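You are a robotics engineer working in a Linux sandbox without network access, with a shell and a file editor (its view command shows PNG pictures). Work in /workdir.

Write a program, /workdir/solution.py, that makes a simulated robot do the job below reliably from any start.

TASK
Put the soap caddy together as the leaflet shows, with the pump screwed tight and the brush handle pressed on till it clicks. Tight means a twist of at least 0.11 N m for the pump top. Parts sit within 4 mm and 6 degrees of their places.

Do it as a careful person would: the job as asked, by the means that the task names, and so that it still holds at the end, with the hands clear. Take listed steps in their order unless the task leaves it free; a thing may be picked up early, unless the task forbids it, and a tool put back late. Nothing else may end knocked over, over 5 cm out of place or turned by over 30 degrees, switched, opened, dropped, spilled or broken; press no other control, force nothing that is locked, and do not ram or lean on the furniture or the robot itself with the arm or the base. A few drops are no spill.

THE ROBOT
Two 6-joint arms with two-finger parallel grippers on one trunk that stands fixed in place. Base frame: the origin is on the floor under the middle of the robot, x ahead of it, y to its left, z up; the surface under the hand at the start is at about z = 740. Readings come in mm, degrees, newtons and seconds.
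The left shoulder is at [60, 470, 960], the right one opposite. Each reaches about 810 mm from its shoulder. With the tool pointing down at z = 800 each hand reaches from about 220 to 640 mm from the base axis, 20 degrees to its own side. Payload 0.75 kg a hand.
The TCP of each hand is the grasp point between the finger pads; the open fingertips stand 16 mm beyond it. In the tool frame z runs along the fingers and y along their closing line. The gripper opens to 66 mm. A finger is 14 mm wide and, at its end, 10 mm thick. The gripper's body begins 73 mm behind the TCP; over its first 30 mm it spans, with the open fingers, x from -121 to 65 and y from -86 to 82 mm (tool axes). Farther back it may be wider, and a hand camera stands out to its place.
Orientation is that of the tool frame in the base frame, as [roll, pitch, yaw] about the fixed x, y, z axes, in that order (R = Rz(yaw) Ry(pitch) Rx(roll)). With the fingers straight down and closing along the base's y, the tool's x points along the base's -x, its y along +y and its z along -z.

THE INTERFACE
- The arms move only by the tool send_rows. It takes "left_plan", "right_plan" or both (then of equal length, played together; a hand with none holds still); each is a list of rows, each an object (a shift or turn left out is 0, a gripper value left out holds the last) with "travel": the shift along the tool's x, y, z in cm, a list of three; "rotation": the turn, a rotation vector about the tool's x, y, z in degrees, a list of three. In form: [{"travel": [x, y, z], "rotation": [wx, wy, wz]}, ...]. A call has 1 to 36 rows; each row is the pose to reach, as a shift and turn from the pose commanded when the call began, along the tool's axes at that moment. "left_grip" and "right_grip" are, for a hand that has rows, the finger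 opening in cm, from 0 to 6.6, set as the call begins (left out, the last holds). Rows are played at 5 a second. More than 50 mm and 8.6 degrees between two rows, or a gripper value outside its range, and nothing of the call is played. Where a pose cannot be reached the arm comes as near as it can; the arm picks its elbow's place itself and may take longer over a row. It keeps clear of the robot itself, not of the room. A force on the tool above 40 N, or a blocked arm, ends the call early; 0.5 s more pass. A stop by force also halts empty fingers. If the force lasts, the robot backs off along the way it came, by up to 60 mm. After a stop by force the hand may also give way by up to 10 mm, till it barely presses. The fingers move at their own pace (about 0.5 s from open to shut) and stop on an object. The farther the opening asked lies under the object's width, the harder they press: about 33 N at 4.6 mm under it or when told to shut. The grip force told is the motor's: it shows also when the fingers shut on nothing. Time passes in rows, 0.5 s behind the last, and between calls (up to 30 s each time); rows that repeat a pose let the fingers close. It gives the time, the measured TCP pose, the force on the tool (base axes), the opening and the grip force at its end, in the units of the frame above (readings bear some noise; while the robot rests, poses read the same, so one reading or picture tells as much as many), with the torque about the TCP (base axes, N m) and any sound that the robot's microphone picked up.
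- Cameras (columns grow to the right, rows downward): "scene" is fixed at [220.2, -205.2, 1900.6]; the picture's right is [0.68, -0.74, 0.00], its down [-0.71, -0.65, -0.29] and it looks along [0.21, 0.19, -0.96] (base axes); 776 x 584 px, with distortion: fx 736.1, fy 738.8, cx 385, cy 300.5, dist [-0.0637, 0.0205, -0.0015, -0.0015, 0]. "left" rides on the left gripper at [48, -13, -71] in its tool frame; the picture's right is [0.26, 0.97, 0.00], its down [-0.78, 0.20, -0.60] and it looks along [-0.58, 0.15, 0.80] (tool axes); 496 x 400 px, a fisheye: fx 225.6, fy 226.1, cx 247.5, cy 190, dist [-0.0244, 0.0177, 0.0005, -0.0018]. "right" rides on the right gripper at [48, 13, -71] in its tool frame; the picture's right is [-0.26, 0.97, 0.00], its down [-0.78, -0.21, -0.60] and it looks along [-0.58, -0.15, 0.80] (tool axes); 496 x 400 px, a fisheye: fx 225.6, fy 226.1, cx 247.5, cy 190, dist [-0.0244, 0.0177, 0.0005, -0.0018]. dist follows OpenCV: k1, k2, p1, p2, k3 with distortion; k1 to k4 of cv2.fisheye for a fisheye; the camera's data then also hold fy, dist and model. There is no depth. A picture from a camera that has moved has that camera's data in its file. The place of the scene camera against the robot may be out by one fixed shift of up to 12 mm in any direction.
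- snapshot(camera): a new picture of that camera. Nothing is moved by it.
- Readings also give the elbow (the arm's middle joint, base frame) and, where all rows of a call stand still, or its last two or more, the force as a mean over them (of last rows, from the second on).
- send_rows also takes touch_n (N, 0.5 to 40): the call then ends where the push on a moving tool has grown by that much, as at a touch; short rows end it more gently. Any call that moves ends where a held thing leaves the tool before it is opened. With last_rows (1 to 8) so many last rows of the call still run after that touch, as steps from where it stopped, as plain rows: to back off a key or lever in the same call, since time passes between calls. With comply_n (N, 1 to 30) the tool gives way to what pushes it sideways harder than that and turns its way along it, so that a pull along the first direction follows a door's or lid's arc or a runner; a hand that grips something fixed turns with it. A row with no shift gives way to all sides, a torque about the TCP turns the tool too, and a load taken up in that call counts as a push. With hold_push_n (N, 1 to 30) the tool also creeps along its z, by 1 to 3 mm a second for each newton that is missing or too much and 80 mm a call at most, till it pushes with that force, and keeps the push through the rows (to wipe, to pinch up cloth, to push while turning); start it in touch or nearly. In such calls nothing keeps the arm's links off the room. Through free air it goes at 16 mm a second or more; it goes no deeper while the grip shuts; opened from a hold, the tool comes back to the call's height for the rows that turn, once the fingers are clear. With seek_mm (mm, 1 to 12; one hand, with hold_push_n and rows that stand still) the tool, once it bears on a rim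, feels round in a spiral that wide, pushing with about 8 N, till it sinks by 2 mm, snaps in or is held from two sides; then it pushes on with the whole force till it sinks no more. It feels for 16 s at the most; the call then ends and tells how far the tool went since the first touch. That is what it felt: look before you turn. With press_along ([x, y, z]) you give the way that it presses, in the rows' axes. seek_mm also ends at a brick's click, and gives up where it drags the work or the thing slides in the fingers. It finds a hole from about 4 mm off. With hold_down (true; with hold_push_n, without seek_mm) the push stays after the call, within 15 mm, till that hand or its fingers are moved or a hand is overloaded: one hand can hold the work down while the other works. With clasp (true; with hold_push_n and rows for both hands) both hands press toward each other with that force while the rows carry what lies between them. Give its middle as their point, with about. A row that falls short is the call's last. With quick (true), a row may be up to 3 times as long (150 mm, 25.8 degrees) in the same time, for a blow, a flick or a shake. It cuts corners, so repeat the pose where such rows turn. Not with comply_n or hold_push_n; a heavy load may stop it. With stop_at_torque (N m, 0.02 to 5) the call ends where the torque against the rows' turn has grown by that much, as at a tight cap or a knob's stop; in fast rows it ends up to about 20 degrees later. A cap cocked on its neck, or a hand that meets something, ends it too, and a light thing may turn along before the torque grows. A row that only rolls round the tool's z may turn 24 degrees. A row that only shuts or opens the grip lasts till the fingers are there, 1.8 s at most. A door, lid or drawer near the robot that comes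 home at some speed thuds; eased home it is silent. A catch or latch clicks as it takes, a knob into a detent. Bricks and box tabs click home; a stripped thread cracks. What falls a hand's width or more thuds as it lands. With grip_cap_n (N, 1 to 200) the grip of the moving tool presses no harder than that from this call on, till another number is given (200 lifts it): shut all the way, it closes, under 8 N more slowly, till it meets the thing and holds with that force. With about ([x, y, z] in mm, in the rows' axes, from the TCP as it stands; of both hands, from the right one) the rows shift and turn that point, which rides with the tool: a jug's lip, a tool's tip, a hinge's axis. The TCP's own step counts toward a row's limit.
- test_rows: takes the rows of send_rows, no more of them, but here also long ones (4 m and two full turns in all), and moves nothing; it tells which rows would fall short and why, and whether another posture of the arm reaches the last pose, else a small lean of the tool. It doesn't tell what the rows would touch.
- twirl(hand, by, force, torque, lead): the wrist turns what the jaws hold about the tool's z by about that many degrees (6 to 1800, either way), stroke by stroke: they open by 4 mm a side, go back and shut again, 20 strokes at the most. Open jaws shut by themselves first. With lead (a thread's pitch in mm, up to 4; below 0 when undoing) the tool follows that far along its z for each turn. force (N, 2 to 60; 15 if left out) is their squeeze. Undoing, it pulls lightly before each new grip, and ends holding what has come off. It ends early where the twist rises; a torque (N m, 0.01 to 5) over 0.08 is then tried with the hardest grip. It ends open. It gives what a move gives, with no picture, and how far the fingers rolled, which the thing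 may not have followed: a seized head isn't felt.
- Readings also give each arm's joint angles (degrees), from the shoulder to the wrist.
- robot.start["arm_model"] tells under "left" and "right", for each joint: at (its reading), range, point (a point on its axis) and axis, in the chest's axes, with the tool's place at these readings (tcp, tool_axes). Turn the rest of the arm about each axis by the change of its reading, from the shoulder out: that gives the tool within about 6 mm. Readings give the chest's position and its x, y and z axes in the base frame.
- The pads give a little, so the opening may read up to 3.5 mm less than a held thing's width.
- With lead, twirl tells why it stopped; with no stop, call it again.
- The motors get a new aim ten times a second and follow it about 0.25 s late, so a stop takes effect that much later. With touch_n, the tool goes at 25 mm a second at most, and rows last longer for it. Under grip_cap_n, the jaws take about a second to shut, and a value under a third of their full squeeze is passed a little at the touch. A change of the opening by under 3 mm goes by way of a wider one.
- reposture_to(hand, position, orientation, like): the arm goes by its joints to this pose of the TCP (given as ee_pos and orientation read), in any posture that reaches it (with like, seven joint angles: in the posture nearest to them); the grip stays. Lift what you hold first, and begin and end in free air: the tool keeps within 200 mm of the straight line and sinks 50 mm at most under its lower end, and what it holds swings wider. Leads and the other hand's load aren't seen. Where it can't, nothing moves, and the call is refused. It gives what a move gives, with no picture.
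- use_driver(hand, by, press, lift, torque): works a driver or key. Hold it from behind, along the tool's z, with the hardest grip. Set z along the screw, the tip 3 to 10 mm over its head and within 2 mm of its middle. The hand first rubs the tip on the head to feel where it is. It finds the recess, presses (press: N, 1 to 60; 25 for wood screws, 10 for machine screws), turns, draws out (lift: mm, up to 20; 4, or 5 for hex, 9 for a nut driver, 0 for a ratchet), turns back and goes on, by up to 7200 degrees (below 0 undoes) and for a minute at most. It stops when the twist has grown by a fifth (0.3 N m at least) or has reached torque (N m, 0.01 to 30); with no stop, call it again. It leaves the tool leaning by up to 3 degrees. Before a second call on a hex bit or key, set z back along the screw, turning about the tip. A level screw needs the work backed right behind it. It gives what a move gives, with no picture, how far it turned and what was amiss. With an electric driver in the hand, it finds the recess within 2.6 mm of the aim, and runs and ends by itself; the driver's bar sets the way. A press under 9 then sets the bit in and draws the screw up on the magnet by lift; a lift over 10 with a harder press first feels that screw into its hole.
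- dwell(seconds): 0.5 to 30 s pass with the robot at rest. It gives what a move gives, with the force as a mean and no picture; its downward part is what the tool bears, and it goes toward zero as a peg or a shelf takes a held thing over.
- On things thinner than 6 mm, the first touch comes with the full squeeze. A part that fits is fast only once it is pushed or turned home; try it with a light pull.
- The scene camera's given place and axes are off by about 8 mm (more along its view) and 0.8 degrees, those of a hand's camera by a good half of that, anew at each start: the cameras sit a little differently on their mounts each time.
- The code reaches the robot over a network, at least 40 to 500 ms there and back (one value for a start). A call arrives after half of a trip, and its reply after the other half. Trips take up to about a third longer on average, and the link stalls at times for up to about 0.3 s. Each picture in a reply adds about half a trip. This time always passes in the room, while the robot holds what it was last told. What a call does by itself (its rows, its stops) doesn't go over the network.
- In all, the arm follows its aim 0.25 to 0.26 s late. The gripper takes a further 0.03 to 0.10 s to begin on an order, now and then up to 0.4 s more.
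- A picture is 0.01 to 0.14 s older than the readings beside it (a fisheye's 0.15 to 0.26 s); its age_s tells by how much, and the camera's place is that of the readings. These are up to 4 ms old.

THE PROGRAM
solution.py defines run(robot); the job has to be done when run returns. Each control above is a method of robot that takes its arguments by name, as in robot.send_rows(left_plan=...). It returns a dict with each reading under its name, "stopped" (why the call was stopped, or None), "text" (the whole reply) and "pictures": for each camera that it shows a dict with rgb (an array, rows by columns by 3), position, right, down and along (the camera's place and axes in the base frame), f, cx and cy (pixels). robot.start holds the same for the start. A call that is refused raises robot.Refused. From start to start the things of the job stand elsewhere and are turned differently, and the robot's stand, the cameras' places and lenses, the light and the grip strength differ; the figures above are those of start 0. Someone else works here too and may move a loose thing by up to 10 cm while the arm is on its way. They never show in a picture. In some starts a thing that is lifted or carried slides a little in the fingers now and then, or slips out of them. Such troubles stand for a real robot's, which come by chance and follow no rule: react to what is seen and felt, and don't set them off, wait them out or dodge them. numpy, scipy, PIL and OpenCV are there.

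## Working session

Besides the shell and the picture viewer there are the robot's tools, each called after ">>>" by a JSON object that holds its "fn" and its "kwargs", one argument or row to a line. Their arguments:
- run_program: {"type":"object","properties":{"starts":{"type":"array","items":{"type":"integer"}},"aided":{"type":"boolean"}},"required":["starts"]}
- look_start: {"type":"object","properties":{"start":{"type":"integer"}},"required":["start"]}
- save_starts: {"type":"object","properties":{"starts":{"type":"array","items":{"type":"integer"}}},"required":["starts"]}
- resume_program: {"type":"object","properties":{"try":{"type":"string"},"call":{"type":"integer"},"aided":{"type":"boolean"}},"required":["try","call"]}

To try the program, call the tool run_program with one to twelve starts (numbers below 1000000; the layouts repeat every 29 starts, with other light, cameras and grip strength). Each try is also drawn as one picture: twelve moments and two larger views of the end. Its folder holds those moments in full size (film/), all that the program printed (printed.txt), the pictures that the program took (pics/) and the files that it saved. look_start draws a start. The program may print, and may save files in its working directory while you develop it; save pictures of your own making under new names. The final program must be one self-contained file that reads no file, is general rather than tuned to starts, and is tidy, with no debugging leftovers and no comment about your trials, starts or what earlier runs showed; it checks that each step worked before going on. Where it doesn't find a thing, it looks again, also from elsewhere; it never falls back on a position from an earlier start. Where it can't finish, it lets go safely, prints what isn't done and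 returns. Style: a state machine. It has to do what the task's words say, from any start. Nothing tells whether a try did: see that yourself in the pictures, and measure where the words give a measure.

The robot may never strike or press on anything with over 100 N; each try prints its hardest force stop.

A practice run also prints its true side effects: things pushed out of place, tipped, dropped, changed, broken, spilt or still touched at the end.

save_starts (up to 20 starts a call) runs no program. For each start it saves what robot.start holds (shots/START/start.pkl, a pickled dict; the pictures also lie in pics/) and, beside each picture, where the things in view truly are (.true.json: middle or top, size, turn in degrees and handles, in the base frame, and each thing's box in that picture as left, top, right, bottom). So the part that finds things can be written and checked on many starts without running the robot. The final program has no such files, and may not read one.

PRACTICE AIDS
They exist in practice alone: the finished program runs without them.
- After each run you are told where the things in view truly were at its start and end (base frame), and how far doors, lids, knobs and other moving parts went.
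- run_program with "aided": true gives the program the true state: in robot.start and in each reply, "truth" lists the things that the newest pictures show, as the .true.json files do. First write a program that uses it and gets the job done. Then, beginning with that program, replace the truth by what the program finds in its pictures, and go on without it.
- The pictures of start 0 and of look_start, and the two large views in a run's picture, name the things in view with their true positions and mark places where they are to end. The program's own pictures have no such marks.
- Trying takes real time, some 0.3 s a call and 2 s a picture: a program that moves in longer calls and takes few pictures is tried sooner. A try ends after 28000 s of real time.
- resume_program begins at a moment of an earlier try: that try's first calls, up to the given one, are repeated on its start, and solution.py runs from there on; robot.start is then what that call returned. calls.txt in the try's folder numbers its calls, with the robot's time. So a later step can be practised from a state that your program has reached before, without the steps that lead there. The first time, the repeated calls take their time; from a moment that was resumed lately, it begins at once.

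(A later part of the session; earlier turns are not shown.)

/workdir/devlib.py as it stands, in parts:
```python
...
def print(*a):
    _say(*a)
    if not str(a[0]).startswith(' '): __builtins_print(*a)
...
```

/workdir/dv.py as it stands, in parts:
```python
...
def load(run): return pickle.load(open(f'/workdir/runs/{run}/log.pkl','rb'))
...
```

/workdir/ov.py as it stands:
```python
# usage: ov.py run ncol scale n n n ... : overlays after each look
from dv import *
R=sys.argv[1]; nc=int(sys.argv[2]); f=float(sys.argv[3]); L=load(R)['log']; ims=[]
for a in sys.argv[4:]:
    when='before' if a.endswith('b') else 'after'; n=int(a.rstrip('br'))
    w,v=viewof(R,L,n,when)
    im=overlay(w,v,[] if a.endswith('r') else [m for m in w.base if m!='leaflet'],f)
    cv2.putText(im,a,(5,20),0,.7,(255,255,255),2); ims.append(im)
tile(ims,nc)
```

>>> {"fn": "run_program", "kwargs": {
  "starts": [8],
  "aided": true
}}

```text
start 8: the program ran to its end; ended at 430 s after 169 calls; force stops 0; side effects: none; picture: runs/018_start8/film.png
truly, at the start (base frame, mm): drip dish middle [321.0, 153.0, 758.0], turned -88.0 degrees; bamboo grid middle [500.0, 186.0, 744.0], turned -19.0 degrees; caddy frame middle [553.0, 380.0, 770.0], turned 68.0 degrees; bamboo partition middle [572.0, -37.0, 785.0], turned -98.0 degrees; bamboo partition middle [566.0, -82.0, 785.0], turned -98.0 degrees; soap bottle middle [460.0, 72.0, 795.0], turned -165.0 degrees; brush head middle [385.0, -110.0, 761.0], turned -102.0 degrees; cloth rail middle [374.0, 393.0, 747.0], turned -99.0 degrees; pump top middle [410.0, 10.0, 756.0], turned -38.0 degrees; brush handle middle [289.0, -18.0, 767.0], turned -117.0 degrees; parts stand middle [565.0, -87.0, 781.0], turned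 -98.0 degrees; teal mailer left inner wall middle [313.0, -306.0, 741.0], turned to 0.0 degrees (shut 90.0, open 0.0); hose nozzle middle [405.0, 540.0, 762.0], turned -90.0 degrees; teal mailer left wall top middle [313.0, -340.0, 741.0], turned to 0.0 degrees (shut 90.0, open 0.0); check valve middle [300.0, 517.0, 754.0], turned -90.0 degrees; teal mailer left outer wall middle [313.0, -375.0, 741.0], turned to -0.0 degrees (shut 90.0, open 0.0)
truly, at the end (base frame, mm): drip dish middle [321.0, 153.0, 758.0], turned -88.0 degrees; bamboo grid middle [307.0, 153.0, 754.0], turned -89.0 degrees; caddy frame middle [307.0, 153.0, 788.0], turned -88.0 degrees; bamboo partition middle [309.0, 112.0, 795.0], turned -88.0 degrees; bamboo partition middle [306.0, 194.0, 795.0], turned -88.0 degrees; soap bottle middle [305.0, 223.0, 813.0], turned 166.0 degrees; brush head middle [385.0, -110.0, 761.0], turned -102.0 degrees; cloth rail middle [374.0, 393.0, 747.0], turned -99.0 degrees; pump top middle [410.0, 10.0, 756.0], turned -38.0 degrees; brush handle middle [289.0, -18.0, 767.0], turned -117.0 degrees; check valve middle [300.0, 517.0, 754.0], turned -90.0 degrees; hose nozzle middle [405.0, 540.0, 762.0], turned -90.0 degrees; check valve middle [300.0, 565.0, 754.0], turned -90.0 degrees; parts stand middle [567.0, -80.0, 781.0], turned -97.0 degrees; hose nozzle middle [405.0, 610.0, 762.0], turned -90.0 degrees; compression nut middle [310.0, 635.0, 751.0], turned -90.0 degrees
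truly, parts that move: teal mailer left inner wall turns from 90 (shut) to 0 (open) degrees: 0 at the start, 0 to 0 on the way, 0 at the end; teal mailer left wall top turns from 90 (shut) to 0 (open) degrees: 0 at the start, 0 to 0 on the way, 0 at the end; teal mailer left outer wall turns from 90 (shut) to 0 (open) degrees: -0 at the start, -0 to -0 on the way, -0 at the end; teal mailer front wall turns from 90 (shut) to 0 (open) degrees: 0 at the start, 0 to 0 on the way, 0 at the end; teal mailer back wall turns from 90 (shut) to 0 (open) degrees: -0 at the start, -0 to -0 on the way, -0 at the end; teal mailer left front ear turns from 90 (shut) to 0 (open) degrees: -0 at the start, -0 to -0 on the way, -0 at the end; teal mailer left lid wing turns from 90 (shut) to 0 (open) degrees: 0 at the start, 0 to 0 on the way, 0 at the end; teal mailer left back ear turns from 90 (shut) to 0 (open) degrees: 0 at the start, 0 to 0 on the way, 0 at the end
calls 169 real 461
```

```bash
cd /workdir && cat runs/018_start8/trace.txt
```

```text
0 survey None t=0 real=0
3 calibrate None t=8 real=31
   look 5 left 1.2s dish 0.94/7 frame 0.85/5 grid 1.00/1 rail 0.98/2 bottle 0.67/0 pump 0.68/2 stand 0.79/0
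   look 7 left 1.1s dish 0.95/2 grid 0.96/1 stand 0.94/1 rail 0.98/1 bottle 0.78/1 p1 0.86/0 p2 0.86/0 frame 0.89/0
   look 9 left 0.9s dish 0.97/0 frame 0.90/0 grid 1.00/2 stand 0.82/0 bottle 0.75/0 pump 0.84/1 rail 0.98/0
   look 12 right 0.8s dish 0.82/3 stand 0.77/7 head 0.91/1 pump 0.41/1 p2 0.87/1
   look 14 right 0.4s stand 0.93/1 head 0.97/0 p1 0.97/1
   look 16 right 1.7s dish 0.92/0 pump 0.89/2 bottle 0.97/1 grid 0.99/5 frame 0.94/0 head 0.95/0 rail 0.98/0 stand 0.86/0
17 choose None t=78 real=71
17 watch grid t=78 real=72 left cost 1.6 z [ 0.1  0.  -1. ] at [-5.3  0.  17.6] to dish
   look 19 right 1.0s dish 0.77/3 bottle 0.81/1 pump 0.85/8 grid 0.98/4 handle 0.97/2 rail 0.85/0
19 approach grid t=87 real=82
   look 21 left 0.4s grid 1.00/1 frame 0.94/1 bottle 0.49/3
   look 23 left 0.3s grid 1.00/1 frame 0.87/0
23 grip grid t=96 real=89
    arrive [ 0.1  1.1 -1. ] [ 1.  -0.2  2.5  0.3 -2.3  1.7]
    arrive [-0.9  0.8 -3.3] [-0.2  2.4  2.1  1.  -2.5  2.2]
    arrive [-0.   0.6  0.1] [ 0.8 -1.9  3.7 -0.7 -2.8  0.6]
  at grip [-0.9  1.4  1.1  0.  -0.1 -0. ] tip 740.5642597952855 [-1.3  2.1  8.7]
  width 56.9 of 57.8 [-1.1  1.5  1.1  0.  -0.1 -0.1] 32.9
28 lift grid t=107 real=96
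   look 30 left 0.4s grid 0.97/0 frame 0.93/0 bottle 0.56/5
30 carry grid t=109 real=99
31 insert grid t=124 real=117
   look 32 left 0.7s dish 0.96/2 grid 0.86/0 pump 0.70/3 handle 0.82/3 head 0.56/2
   look 33 right 1.0s dish 0.75/1 grid 0.92/7 bottle 0.83/0 pump 0.93/1 handle 0.99/0 rail 0.83/0
  arrived [ 1.5 -0.4 31.5  0.3 -0.   0.4]
    arrive [ 0.4 -0.2 -1. ] [-0.4  1.7 -0.7  1.9 -1.2  0.6]
   look 35 left 0.8s dish 0.94/2 grid 0.80/1 pump 0.71/0 handle 0.77/0 head 0.55/1
   look 36 right 0.8s dish 0.73/1 grid 0.96/2 bottle 0.83/1 pump 0.94/0 handle 0.99/0 rail 0.84/0
  hover [ 0.3  0.5 20.9  0.   0.  -0.2] [0.4 0.2 0.2 0.3 0.1 0.2]
  settled [ 0.3  0.5 20.9  0.   0.  -0.2]
  entered [ 0.6 -0.3 11.5  0.  -0.3 -0. ]
  down [ 0.4 -1.1 -0.2 -0.2 -0.1 -0.1] [-3.3  2.8 11.7]
   look 39 left 0.7s dish 0.93/1 grid 0.53/0 pump 0.67/2 handle 0.80/1 head 0.61/1
   look 40 right 1.0s dish 0.77/1 grid 0.92/0 pump 0.94/0 bottle 0.82/0 handle 0.97/0 rail 0.81/0
  seen [ 0.5 -1.1 -0.7  0.   0.1 -0.1]
40 release grid t=135 real=137
43 check grid t=142 real=141
   look 44 left 0.7s dish 0.96/1 grid 0.70/2 pump 0.81/1 handle 0.88/2 head 0.56/1
   look 45 right 0.9s dish 0.78/1 grid 0.98/1 pump 0.94/0 bottle 0.84/0 handle 0.97/1 rail 0.78/0
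  placed grid [ 0.  -1.  -0.7  0.4  0.3 -0.3]
45 choose grid t=142 real=146
45 watch frame t=142 real=147 left cost 1.4 z [ 0.  0. -1.] at [ 3.5  0.  46.5] to dish
   look 47 right 1.0s dish 0.80/0 pump 0.96/0 bottle 0.84/0 handle 0.95/0 rail 0.82/0 grid 0.93/0
47 approach frame t=150 real=155
   look 49 left 0.4s frame 0.96/2 rail 0.90/1
   look 51 left 0.4s frame 0.96/0 rail 0.87/1
51 grip frame t=161 real=164
    arrive [ 0.3  1.2 -1. ] [-0.3  0.2  1.9  4.5 -3.5  0.5]
    arrive [ 0.1 -0.1  0.2] [ 0.5 -1.5  2.4 -1.5 -3.1  1.3]
  at grip [-0.7  1.7  1.1 -0.3 -0.1 -0. ] tip 768.829900001444 [1.1 0.3 1. ]
  width 57.7 of 57.8 [-0.9  1.2  1.2 -0.1 -0.1  0. ] 33.0
55 lift frame t=170 real=169
   look 57 left 0.4s frame 0.95/0 rail 0.94/1
57 carry frame t=172 real=172
58 insert frame t=186 real=187
   look 59 left 0.8s frame 0.82/0 dish 0.90/1 grid 0.42/5
   look 60 right 1.1s dish 0.77/0 frame 0.96/3 bottle 0.85/0 pump 0.95/0 rail 0.87/0 handle 0.96/0
  arrived [ 3.5 -2.1 25.6 -0.1 -0.2  0.1]
    arrive [-0.2 -0.  -1. ] [ 1.2  0.6  1.4 -3.4 -2.8  3.5]
   look 62 left 0.6s frame 0.74/0 dish 0.19/1 grid 0.56/3
   look 63 right 0.8s dish 0.77/0 frame 0.96/2 bottle 0.85/0 pump 0.95/0 rail 0.89/0 handle 0.98/0
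  hover [ 0.5  0.1 13.1 -0.2 -0.2 -0. ] [0.5 0.4 0.3 0.2 0.1 0.2]
  settled [ 0.5  0.1 13.1 -0.2 -0.2 -0. ]
  entered [ 0.7 -0.6  2.5  0.  -0.  -0.1]
  down [ 1.5 -1.1 -0.5 -0.  -0.  -0.2] [-1.4  0.8 11.2]
   look 66 left 0.3s frame 0.78/0 
   look 67 right 0.8s dish 0.76/0 frame 0.98/1 bottle 0.88/1 pump 0.97/0 rail 0.88/0 handle 0.97/0
  seen [ 1.3 -1.  -0.4 -0.2  0.3 -0. ]
67 release frame t=196 real=205
70 check frame t=203 real=210
   look 71 left 0.7s frame 0.86/0 dish 0.98/5 pump 0.81/2
   look 72 right 1.0s dish 0.78/1 frame 0.96/2 bottle 0.92/0 rail 0.89/0 pump 0.94/0 handle 0.96/0
  placed frame [ 0.6 -1.  -0.  -0.3  0.4  0.1]
72 choose frame t=203 real=214
72 watch partition 1 t=203 real=215 right cost 5.9 z [-0.8  0.  -0.6] at [ 6.9  0.  78.9] to frame
   look 74 left 1.1s frame 0.76/3 dish 0.72/1 rail 0.97/0 grid 0.15/1 pump 0.79/0 bottle 0.65/4
74 approach partition 1 t=218 real=228
   look 76 right 1.2s p1 0.90/3 stand 0.95/2 dish 0.76/3 frame 0.99/1 pump 0.92/0 bottle 0.98/4 p2 0.91/0
   look 78 right 1.2s p1 0.90/0 stand 0.96/1 dish 0.78/1 frame 0.98/1 pump 0.90/0 p2 0.97/1 bottle 0.98/1
78 grip partition 1 t=226 real=237
    arrive [ 0.2 -1.7  0.7] [-2.7  0.3 -0.8  1.5  5.3 -3.8]
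  at grip [-0.2  0.1 -0.2 -0.2 -0.1 -0.2] tip 814.0147229226693 [-4.3 -2.2  1.6]
  width 49.6 of 51 [-0.7 -0.8  0.7  0.2  0.1 -0. ] 33.1
81 lift partition 1 t=233 real=240
   look 83 right 1.3s p1 0.98/0 stand 0.94/3 dish 0.81/1 frame 0.99/4 bottle 0.93/0 pump 0.93/1
83 carry partition 1 t=235 real=244
84 insert partition 1 t=243 real=250
   look 85 right 0.6s p1 0.95/1 frame 0.96/5 rail 0.96/0
   look 86 left 1.2s frame 0.67/3 p1 0.98/8 dish 0.75/0 rail 0.98/1 grid 0.33/4 pump 0.79/0 bottle 0.78/1
  arrived [-0.3 -7.8 75.4 -0.6  1.  -0.8]
    arrive [ 1.6 -0.8 -0.5] [-1.2 -0.5  2.   1.7 -0.4 -7.6]
   look 88 right 0.6s p1 0.85/0 frame 0.92/0 rail 0.94/0
   look 89 left 1.1s frame 0.69/0 p1 0.90/1 dish 0.76/0 rail 0.99/0 grid 0.36/3 pump 0.82/0 bottle 0.74/1
  hover [ 0.7  1.3 64.6  0.4 -0.1  0.2] [0.3 0.2 0.2 0.2 0.2 0.3]
    arrive [ 0.8 -0.5 -1. ] [-1.6  2.  -2.2  2.1  3.  -2.3]
    arrive [0.7 0.5 1.6] [-0.7  1.4 -5.6 -1.5  4.4  0.6]
    arrive [0.7 0.2 0.4] [ 0.7 -0.2 -0.9 -5.3 -1.1  4. ]
    arrive [0.  0.7 1.9] [ 0.4 -0.7 -1.6 -1.   0.6 -0.6]
  settled [-0.8 -0.1 64.9  0.2  0.1  0.1]
  entered [ 0.3  0.1 52.5 -0.2 -0.2 -0.3]
  down [-0.5  0.9  0.5  0.   0.1 -0. ] [-1.5 -3.1  4.3]
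   look 96 right 0.4s frame 0.92/1 p1 0.86/1
   look 97 left 1.1s frame 0.67/1 p1 0.87/1 dish 0.78/0 rail 1.00/0 grid 0.44/4 pump 0.75/0 bottle 0.81/1
  seen [-0.6  0.2  0.2  0.1  0.4 -0.5]
97 release partition 1 t=264 real=276
100 check partition 1 t=272 real=281
   look 101 right 0.6s frame 0.91/0 p1 0.90/2 rail 0.89/1
   look 102 left 0.9s frame 0.68/1 p1 0.88/2 dish 0.76/0 rail 0.99/0 grid 0.37/4 pump 0.79/0 bottle 0.82/1
  placed partition 1 [-1.6  0.8 -0.3  0.8  1.4  0.2]
102 choose partition 1 t=272 real=285
102 watch partition 2 t=272 real=285 right cost 5.3 z [-0.1  0.6 -0.8] at [ 1.1 -2.8 70.7] to frame
   look 104 left 1.3s frame 0.73/1 dish 0.81/1 rail 0.98/0 pump 0.78/1 bottle 0.78/1 p1 0.86/2 grid 0.50/1
104 approach partition 2 t=282 real=296
   look 106 right 0.4s p2 0.79/3 stand 0.92/3
   look 108 right 0.2s p2 0.78/1 stand 0.91/0
108 grip partition 2 t=292 real=305
    arrive [0.4 0.7 2.3] [ 0.3 -1.3 -1.  -0.7  0.   1.7]
    arrive [-0.1  0.6  0.1] [ 1.5  3.6 -7.  -0.9  7.   1.5]
  at grip [ 0.   0.4  1.   0.4 -0.2  0.1] tip 803.1964194801145 [-5.7 -6.1  0.5]
  width 4.0 of 5 [-0.5  1.2  1.7 -0.2 -0.1 -0.7] 32.9
112 lift partition 2 t=301 real=309
   look 114 right 0.4s p2 0.40/1 stand 0.52/5
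114 carry partition 2 t=303 real=312
115 insert partition 2 t=309 real=316
   look 116 right 1.2s frame 0.86/3 p2 0.91/29 stand 0.58/2 pump 0.83/1 handle 0.94/6 p1 0.85/1 dish 0.95/3 head 0.89/0 rail 0.96/1
   look 117 left 1.3s frame 0.70/0 p2 0.91/1 dish 0.79/1 pump 0.80/1 grid 0.48/4 rail 0.98/1 p1 0.62/0 head 0.59/0
  arrived [-7.3  0.6 72.1  0.1  6.9  0.8]
    arrive [ 0.3 -0.3 -1.6] [ -0.8   6.3 -10.8   2.5   5.7  -4.1]
   look 119 right 1.7s frame 0.89/2 p2 0.94/0 stand 0.51/1 p1 0.86/4 pump 0.80/0 handle 0.95/2 head 0.76/0
   look 120 left 1.9s frame 0.69/0 p2 0.90/1 dish 0.79/1 pump 0.82/0 grid 0.45/4 rail 1.00/0 p1 0.72/1 head 0.57/0
  hover [ 0.3 -0.3 63.5 -0.3 -0.  -0.3] [0.2 0.3 0.2 0.2 0.1 0.2]
    arrive [ 1.  -0.4  2.1] [ -0.9 -10.3  16.7  -1.4  -9.4   4.1]
    arrive [ 1.  -0.3 -0.7] [-0.5  0.   1.7 -1.4 -1.6  1.4]
    arrive [1.  0.1 1.5] [ 0.2 -0.7 -0.1 -3.1 -0.2 -1.7]
    arrive [-0.8 -0.8 -2.5] [ 0.4 -1.9  8.3 -0.2 -4.1  2.4]
  settled [ 0.7 -0.9 60.5 -0.1 -0.2  0.1]
  entered [-0.4 -0.3 57.6 -0.1  0.3 -0. ]
    arrive [0.7 0.1 4.3] [-0.4 -7.5  7.2 -1.  -3.2  0.8]
   look 127 right 1.2s frame 0.92/2 p2 0.94/0 stand 0.53/0 p1 0.86/3 pump 0.82/4 handle 0.95/5 head 0.87/1
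   look 128 left 1.3s frame 0.68/1 p2 0.84/2 dish 0.80/0 pump 0.80/0 grid 0.42/3 rail 1.00/0 p1 0.75/3 head 0.59/0
  hover [-1.2  0.3 69.4  0.1  0.4 -0. ] [0.2 0.2 0.2 0.2 0.1 0.2]
    arrive [-0.8  0.6 -0.9] [ 0.6  5.4 -9.5  1.5  4.6 -3.8]
    arrive [-0.5 -0.4 -5.8] [ 0.5  2.2  6.8 -0.9 -5.8  3.1]
    arrive [0.1 0.6 1.6] [-0.1  1.3 -5.7  0.5  3.2  0.2]
  settled [-0.6  0.1 64.6  0.   0.2 -0.2]
  entered [ 0.1  0.2 54.5  0.1  0.1  0. ]
  down [-1.1  0.9  0.8  0.2  0.3 -0.1] [0.3 0.5 1.1]
   look 134 right 1.4s frame 0.88/1 p2 0.90/0 dish 0.56/11 p1 0.97/2 handle 0.83/5 head 0.82/1 grid 0.67/4
   look 135 left 1.4s frame 0.66/1 p2 0.92/1 dish 0.83/1 pump 0.80/1 grid 0.51/3 rail 1.00/1 p1 0.65/1 head 0.58/0
  seen [-0.8  0.5  0.7  0.2  0.4 -0.1]
135 release partition 2 t=348 real=365
138 check partition 2 t=356 real=370
   look 139 right 1.3s frame 0.93/1 p2 0.93/4 dish 0.83/1 stand 0.59/1 p1 0.91/0 handle 0.94/0 bottle 0.85/2
   look 140 left 1.3s frame 0.69/1 p2 0.92/3 dish 0.85/0 pump 0.81/0 grid 0.52/3 rail 1.00/0 p1 0.73/1 head 0.56/0
  placed partition 2 [-0.6  0.5  0.5  0.3  0.   0.1]
140 choose partition 2 t=356 real=375
140 watch bottle t=356 real=377 left cost 1.1 z [ 0.  0. -1.] at [ 2.5 -2.5 81.5] to frame
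   look 142 right 0.9s frame 0.93/1 dish 0.83/3 bottle 0.88/1 p2 0.96/2 rail 0.94/1 p1 0.89/0
142 approach bottle t=368 real=386
   look 144 left 0.6s bottle 0.75/1 stand 0.51/2 pump 0.90/1 dish 0.73/3
   look 146 left 0.6s bottle 0.72/0 stand 0.51/1 pump 0.88/0 dish 0.88/0
146 grip bottle t=378 real=396
    arrive [ 1.   1.5 -0.1] [ 2.6 -1.9  3.8 -2.2 -2.7  3.2]
    arrive [-0.7 -0.7 -0.6] [-0.5  1.9 -2.5 -1.2  2.   1.4]
  at grip [-0.8 -0.7 -1.7  0.   0.  -0.2] tip 806.7903998919597 [0.9 0.1 1.7]
  width 47.8 of 48.6 [-0.8 -0.4 -1.  -0.1  0.1 -0.2] 33.2
150 lift bottle t=388 real=402
   look 152 left 0.5s bottle 0.60/1 pump 0.89/0 stand 0.57/0 head 0.86/1 dish 0.81/0
152 carry bottle t=389 real=406
153 insert bottle t=404 real=421
   look 154 left 1.0s bottle 0.65/0 frame 0.89/1 dish 0.82/4 rail 0.98/3 stand 0.55/2
   look 155 right 1.2s frame 0.78/1 bottle 0.92/7 dish 0.79/1 p2 0.92/1 p1 0.88/0
  arrived [-0.8  2.2 86.2 -0.3  0.5  0. ]
    arrive [-0.7 -0.5  1.5] [-1.1 -1.4 -1.5 -0.3  3.  -2.8]
   look 157 left 0.8s bottle 0.60/0 frame 0.90/1 dish 0.92/4 rail 0.98/0 stand 0.60/1
   look 158 right 0.9s frame 0.75/1 bottle 0.91/1 dish 0.78/1 p2 0.88/1 p1 0.99/0
  hover [ 0.4 -0.3 80.5  0.   0.1 -0. ] [0.3 0.3 0.2 0.2 0.2 1.6]
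    arrive [-0.5  1.2  0. ] [-0.3 -3.   3.8  1.6 -1.9 -1. ]
    arrive [ 0.1 -0.1  0.3] [ 1.4 -0.9  0.5 -2.  -0.8  3.5]
  settled [ 0.1  0.3 77.3 -0.1 -0.2 -0. ]
  entered [ 0.7  0.8 68.2  0.2 -0.2  0. ]
  down [ 0.8  1.5  1.   0.3 -0.1  0. ] [-2.1  1.8 16.4]
   look 163 left 1.4s frame 0.81/4 bottle 0.64/1 dish 0.81/7 rail 0.97/0 stand 0.64/0 p2 0.73/4  pump 0.74/4
   look 164 right 1.1s frame 0.72/1 bottle 0.74/4 dish 0.77/1 p2 0.94/0 p1 0.83/0
  seen [ 1.2  0.6  0.6  0.3 -0.1  0. ]
164 release bottle t=421 real=449
167 check bottle t=429 real=456
   look 168 left 1.4s frame 0.81/1 bottle 0.61/1 dish 0.89/8 rail 0.97/0 stand 0.57/0 pump 0.81/2 p2 0.94/2
   look 169 right 1.1s frame 0.74/2 bottle 0.87/0 dish 0.79/0 p2 0.91/2 p1 0.97/0
  placed bottle [ 0.3 -0.4  1.1 -0.2  0.3  0. ]
169 choose bottle t=429 real=461
```

View /workdir/runs/018_start8/film.png

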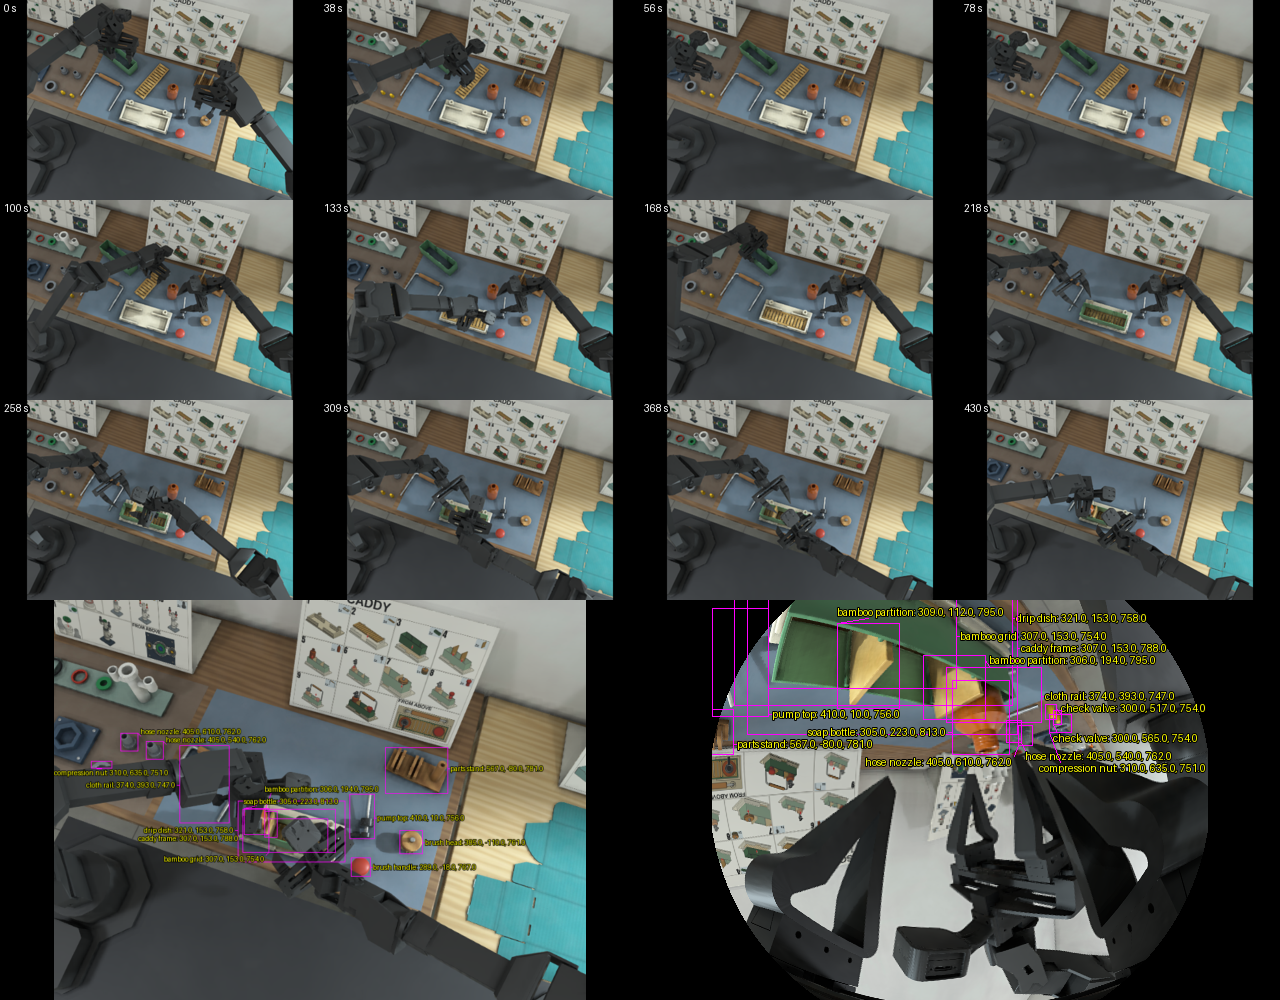

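```bash
cd /workdir && ls runs/018_start8/ck | tail -3 && echo '{"resume":"/workdir/runs/018_start8/ck/169_choose.pkl","until":["choose","head"]}' > dev.json && tail -3 runs/018_start8/calls.txt; python - <<'E'
import pickle
L=pickle.load(open('/workdir/runs/018_start8/log.pkl','rb'))['log']
print(L[160]['r']['text']); print(L[160]['r'].keys())
E
```

```text
164_release.pkl
167_check.pkl
169_choose.pkl
167 429.1 s send_rows
168 429.3 s snapshot
169 429.6 s snapshot
time_s: 417.6
left_ee_pos: [310.0, 215.7, 907.9]
left_orientation: [174.0, -2.2, 102.3]
left_wrist_force: [0.6, 0.5, 1.2]
left_moment: [0.09, 0.1, -0.02]
left_gripper_width: 47.8
left_grip_force: 33.1
left_joint angles: [49.0, 6.0, 0.0, 113.1, -7.3, 60.2, -25.2]
left_elbow: [118.6, 405.0, 1250.2]
right_ee_pos: [267.1, 121.0, 905.4]
right_orientation: [178.1, 49.2, -124.0]
right_wrist_force: [0.6, 1.0, -1.0]
right_moment: [-0.02, 0.01, -0.01]
right_gripper_width: 66.0
right_grip_force: 0.0
right_joint angles: [74.5, 33.4, 0.0, 84.8, -41.7, 18.1, 52.4]
right_elbow: [118.8, -262.4, 1176.0]
left joints allow a turn about the tool's z of: [150.0, -200.0]
chest position: [0.1, -0.2, 960.0]
chest axes: [[1.0, 0.0, 0.0], [0.0, 1.0, 0.0], [0.0, 0.0, 1.0]]
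dict_keys(['stopped', 'text', 'time_s', 'left_ee_pos', 'left_orientation', 'left_wrist_force', 'left_moment', 'left_gripper_width', 'left_grip_force', 'left_joint angles', 'left_elbow', 'right_ee_pos', 'right_orientation', 'right_wrist_force', 'right_moment', 'right_gripper_width', 'right_grip_force', 'right_joint angles', 'right_elbow', "left joints allow a turn about the tool's z of", 'chest position', 'chest axes', 'truth', 'pictures'])
```

>>> {"fn": "resume_program", "kwargs": {
  "try": "018_start8",
  "call": 169,
  "aided": true
}}

```text
start 8: the program ran to its end; ended at 515 s after 32 calls; force stops 0; side effects: none; picture: runs/019_start8/film.png
truly, at the start (base frame, mm): drip dish middle [321.0, 153.0, 758.0], turned -88.0 degrees; bamboo grid middle [500.0, 186.0, 744.0], turned -19.0 degrees; caddy frame middle [553.0, 380.0, 770.0], turned 68.0 degrees; bamboo partition middle [572.0, -37.0, 785.0], turned -98.0 degrees; bamboo partition middle [566.0, -82.0, 785.0], turned -98.0 degrees; soap bottle middle [460.0, 72.0, 795.0], turned -165.0 degrees; brush head middle [385.0, -110.0, 761.0], turned -102.0 degrees; cloth rail middle [374.0, 393.0, 747.0], turned -99.0 degrees; pump top middle [410.0, 10.0, 756.0], turned -38.0 degrees; brush handle middle [289.0, -18.0, 767.0], turned -117.0 degrees; parts stand middle [565.0, -87.0, 781.0], turned -98.0 degrees; teal mailer left inner wall middle [313.0, -306.0, 741.0], turned to 0.0 degrees (shut 90.0, open 0.0); hose nozzle middle [405.0, 540.0, 762.0], turned -90.0 degrees; teal mailer left wall top middle [313.0, -340.0, 741.0], turned to 0.0 degrees (shut 90.0, open 0.0); check valve middle [300.0, 517.0, 754.0], turned -90.0 degrees; teal mailer left outer wall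 middle [313.0, -375.0, 741.0], turned to -0.0 degrees (shut 90.0, open 0.0)
truly, at the end (base frame, mm): drip dish middle [321.0, 153.0, 758.0], turned -88.0 degrees; bamboo grid middle [307.0, 153.0, 754.0], turned -88.0 degrees; caddy frame middle [307.0, 154.0, 788.0], turned -88.0 degrees; bamboo partition middle [309.0, 113.0, 795.0], turned -88.0 degrees; bamboo partition middle [306.0, 194.0, 795.0], turned -89.0 degrees; soap bottle middle [304.0, 223.0, 813.0], turned 166.0 degrees; brush head middle [385.0, -110.0, 761.0], turned -102.0 degrees; cloth rail middle [374.0, 393.0, 747.0], turned -99.0 degrees; pump top middle [312.0, 222.0, 862.0], turned 76.0 degrees; brush handle middle [289.0, -18.0, 767.0], turned -117.0 degrees; check valve middle [300.0, 517.0, 754.0], turned -90.0 degrees; check valve middle [300.0, 565.0, 754.0], turned -90.0 degrees; hose nozzle middle [405.0, 540.0, 762.0], turned -90.0 degrees; compression nut middle [310.0, 635.0, 751.0], turned -90.0 degrees; hose nozzle middle [405.0, 610.0, 762.0], turned -90.0 degrees; inlet pipe middle [535.0, 635.0, 805.0], turned -90.0 degrees
truly, parts that move: teal mailer left inner wall turns from 90 (shut) to 0 (open) degrees: 0 at the start, 0 to 0 on the way, 0 at the end; teal mailer left wall top turns from 90 (shut) to 0 (open) degrees: 0 at the start, 0 to 0 on the way, 0 at the end; teal mailer left outer wall turns from 90 (shut) to 0 (open) degrees: -0 at the start, -0 to -0 on the way, -0 at the end; teal mailer front wall turns from 90 (shut) to 0 (open) degrees: 0 at the start, 0 to 0 on the way, 0 at the end; teal mailer back wall turns from 90 (shut) to 0 (open) degrees: -0 at the start, -0 to -0 on the way, -0 at the end; teal mailer left front ear turns from 90 (shut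) to 0 (open) degrees: -0 at the start, -0 to -0 on the way, -0 at the end; teal mailer left lid wing turns from 90 (shut) to 0 (open) degrees: 0 at the start, 0 to 0 on the way, 0 at the end; teal mailer left back ear turns from 90 (shut) to 0 (open) degrees: 0 at the start, 0 to 0 on the way, 0 at the end
calls 201 real 96
```

```bash
cd /workdir && cat runs/019_start8/trace.txt; python ov.py 019_start8 3 1.2 175 182 184 185 195 201
```

```text
169 choose bottle t=427 real=0
169 watch pump t=427 real=2 right cost 2.5 z [ 1.  -0.3 -0.2] at [-5.6  1.5 70.6] to bottle
   look 172 left 0.9s bottle 0.73/1 frame 0.80/1 dish 0.84/2 pump 0.95/1
172 approach pump t=444 real=17
   look 174 right 1.1s pump 0.96/1 dish 0.84/2 head 0.94/3 frame 0.90/7 handle 0.98/1 rail 0.94/1
   look 176 right 0.9s pump 0.95/0 dish 0.66/2 head 0.77/1 handle 0.94/1 frame 0.82/1
176 grip pump t=455 real=29
    arrive [0.7 1.4 1.3] [-0.  -1.5  1.4 -1.1 -5.2 -1.7]
    arrive [-0.7  0.  -0.7] [ 1.4  0.6  0.7 -3.5 -0.2  0.9]
  at grip [ 0.1  0.8 -0.2 -0.2  0.  -0.2] tip 746.3376793991994 [-2.8 -4.   2.9]
  width 28.9 of 29.5 [ 0.5  0.6  0.4  0.   0.  -0.2] 32.8
180 lift pump t=464 real=34
   look 182 right 0.9s pump 0.87/1 dish 0.85/1 head 0.87/1 handle 0.99/1 frame 0.85/3
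182 carry pump t=466 real=38
184 insert pump t=489 real=61
   look 185 right 0.3s pump 0.67/0 bottle -
   look 186 left 0.8s bottle 0.53/2 pump - dish 0.79/1 rail 1.00/4 frame 0.58/0
  arrived [-0.8 -1.  76.3  0.2  0.  -0. ]
    arrive [ 1.5  0.2 -1.2] [-0.6  2.8 -0.3 -5.1 -5.9  6.5]
   look 188 right 0.5s pump 0.65/0 bottle 0.12/65
   look 189 left 0.7s bottle 0.52/1 pump - dish 0.79/0 rail 1.00/0 frame 0.55/0
  hover [-0.4  1.5 63.8  0.1  0.3 -0. ] [1.6 2.7 3.1 0.6 0.6 1.8]
    arrive [ 0.9 -0.   0.1] [-0.7  0.4 -0.1 -2.1 -1.6  3. ]
    arrive [ 1.  -1.7 -0.8] [-1.4 -1.9  5.9 -9.4 -3.3 11.2]
    arrive [-0.   0.1  0.7] [-0.2 -0.5  0.  -0.7  0.1  2.3]
  settled [-0.5 -0.2 63.7 -0.1  0.1  0. ]
  entered [-0.6 -0.6 51.9 -0.  -0.1 -0. ]
  down [-1.8  0.3  3.6  0.7  0.3 -0. ] [-2.3 -4.6  5.5]
   look 195 right 0.8s pump 0.65/1 bottle 0.34/5 p1 0.89/5 frame 0.81/4
   look 196 left 0.8s bottle 0.49/0  dish 0.80/0 rail 1.00/1 frame 0.53/0
  seen [-5.  -4.1  2.6  0.3  0.9 -0. ]
196 release pump t=507 real=87
199 check pump t=514 real=92
   look 200 right 0.6s pump 0.37/3 bottle 0.80/1 frame 0.91/4 p1 0.70/4
   look 201 left 1.0s bottle 0.55/0 pump 0.76/1 dish 0.79/0 rail 0.99/0 frame 0.58/0
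  placed pump [-4.7 -4.2  1.7  0.2  0.5 -0. ]
201 choose pump t=514 real=96Traceback (most recent call last):
  File "/workdir/ov.py", line 6, in <module>
    w,v=viewof(R,L,n,when)
        ~~~~~~^^^^^^^^^^^^
  File "/workdir/dv.py", line 61, in viewof
    e=[e for e in L if e['n']==n][0]; c=e['k']['camera']; cam=dict(e['r']['pictures'][c]); cam['rgb']=cv2.imread(picfile(run,L,n))[...,::-1].copy()
                                        ~~~~~~^^^^^^^^^^
KeyError: 'camera'
```

View /workdir/runs/019_start8/film.png

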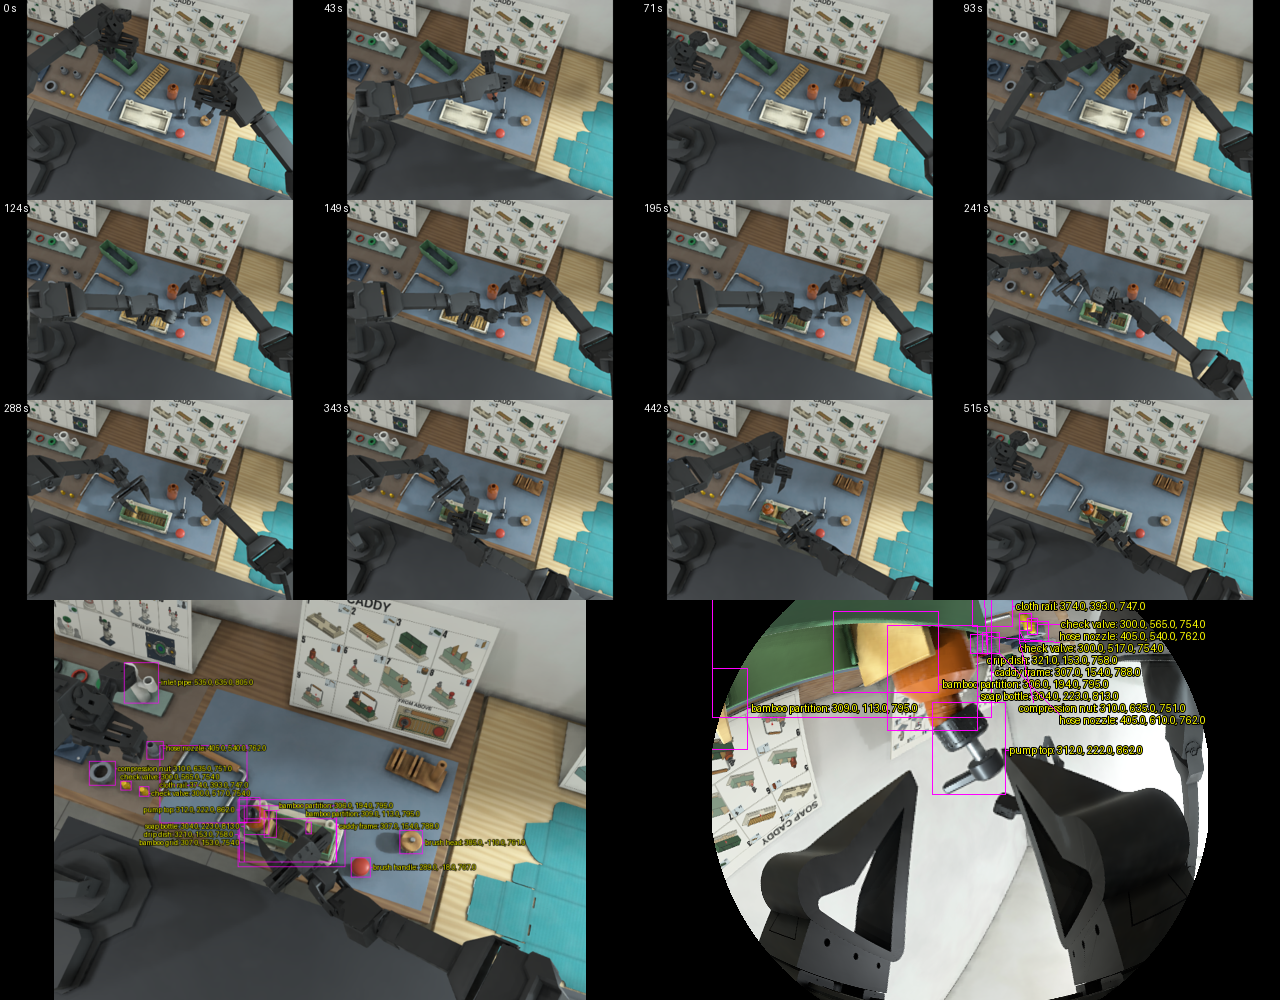

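```bash
cd /workdir && python ov.py 019_start8 3 1.2 172 182 185 188 195 200
```

```text
(no output)
```

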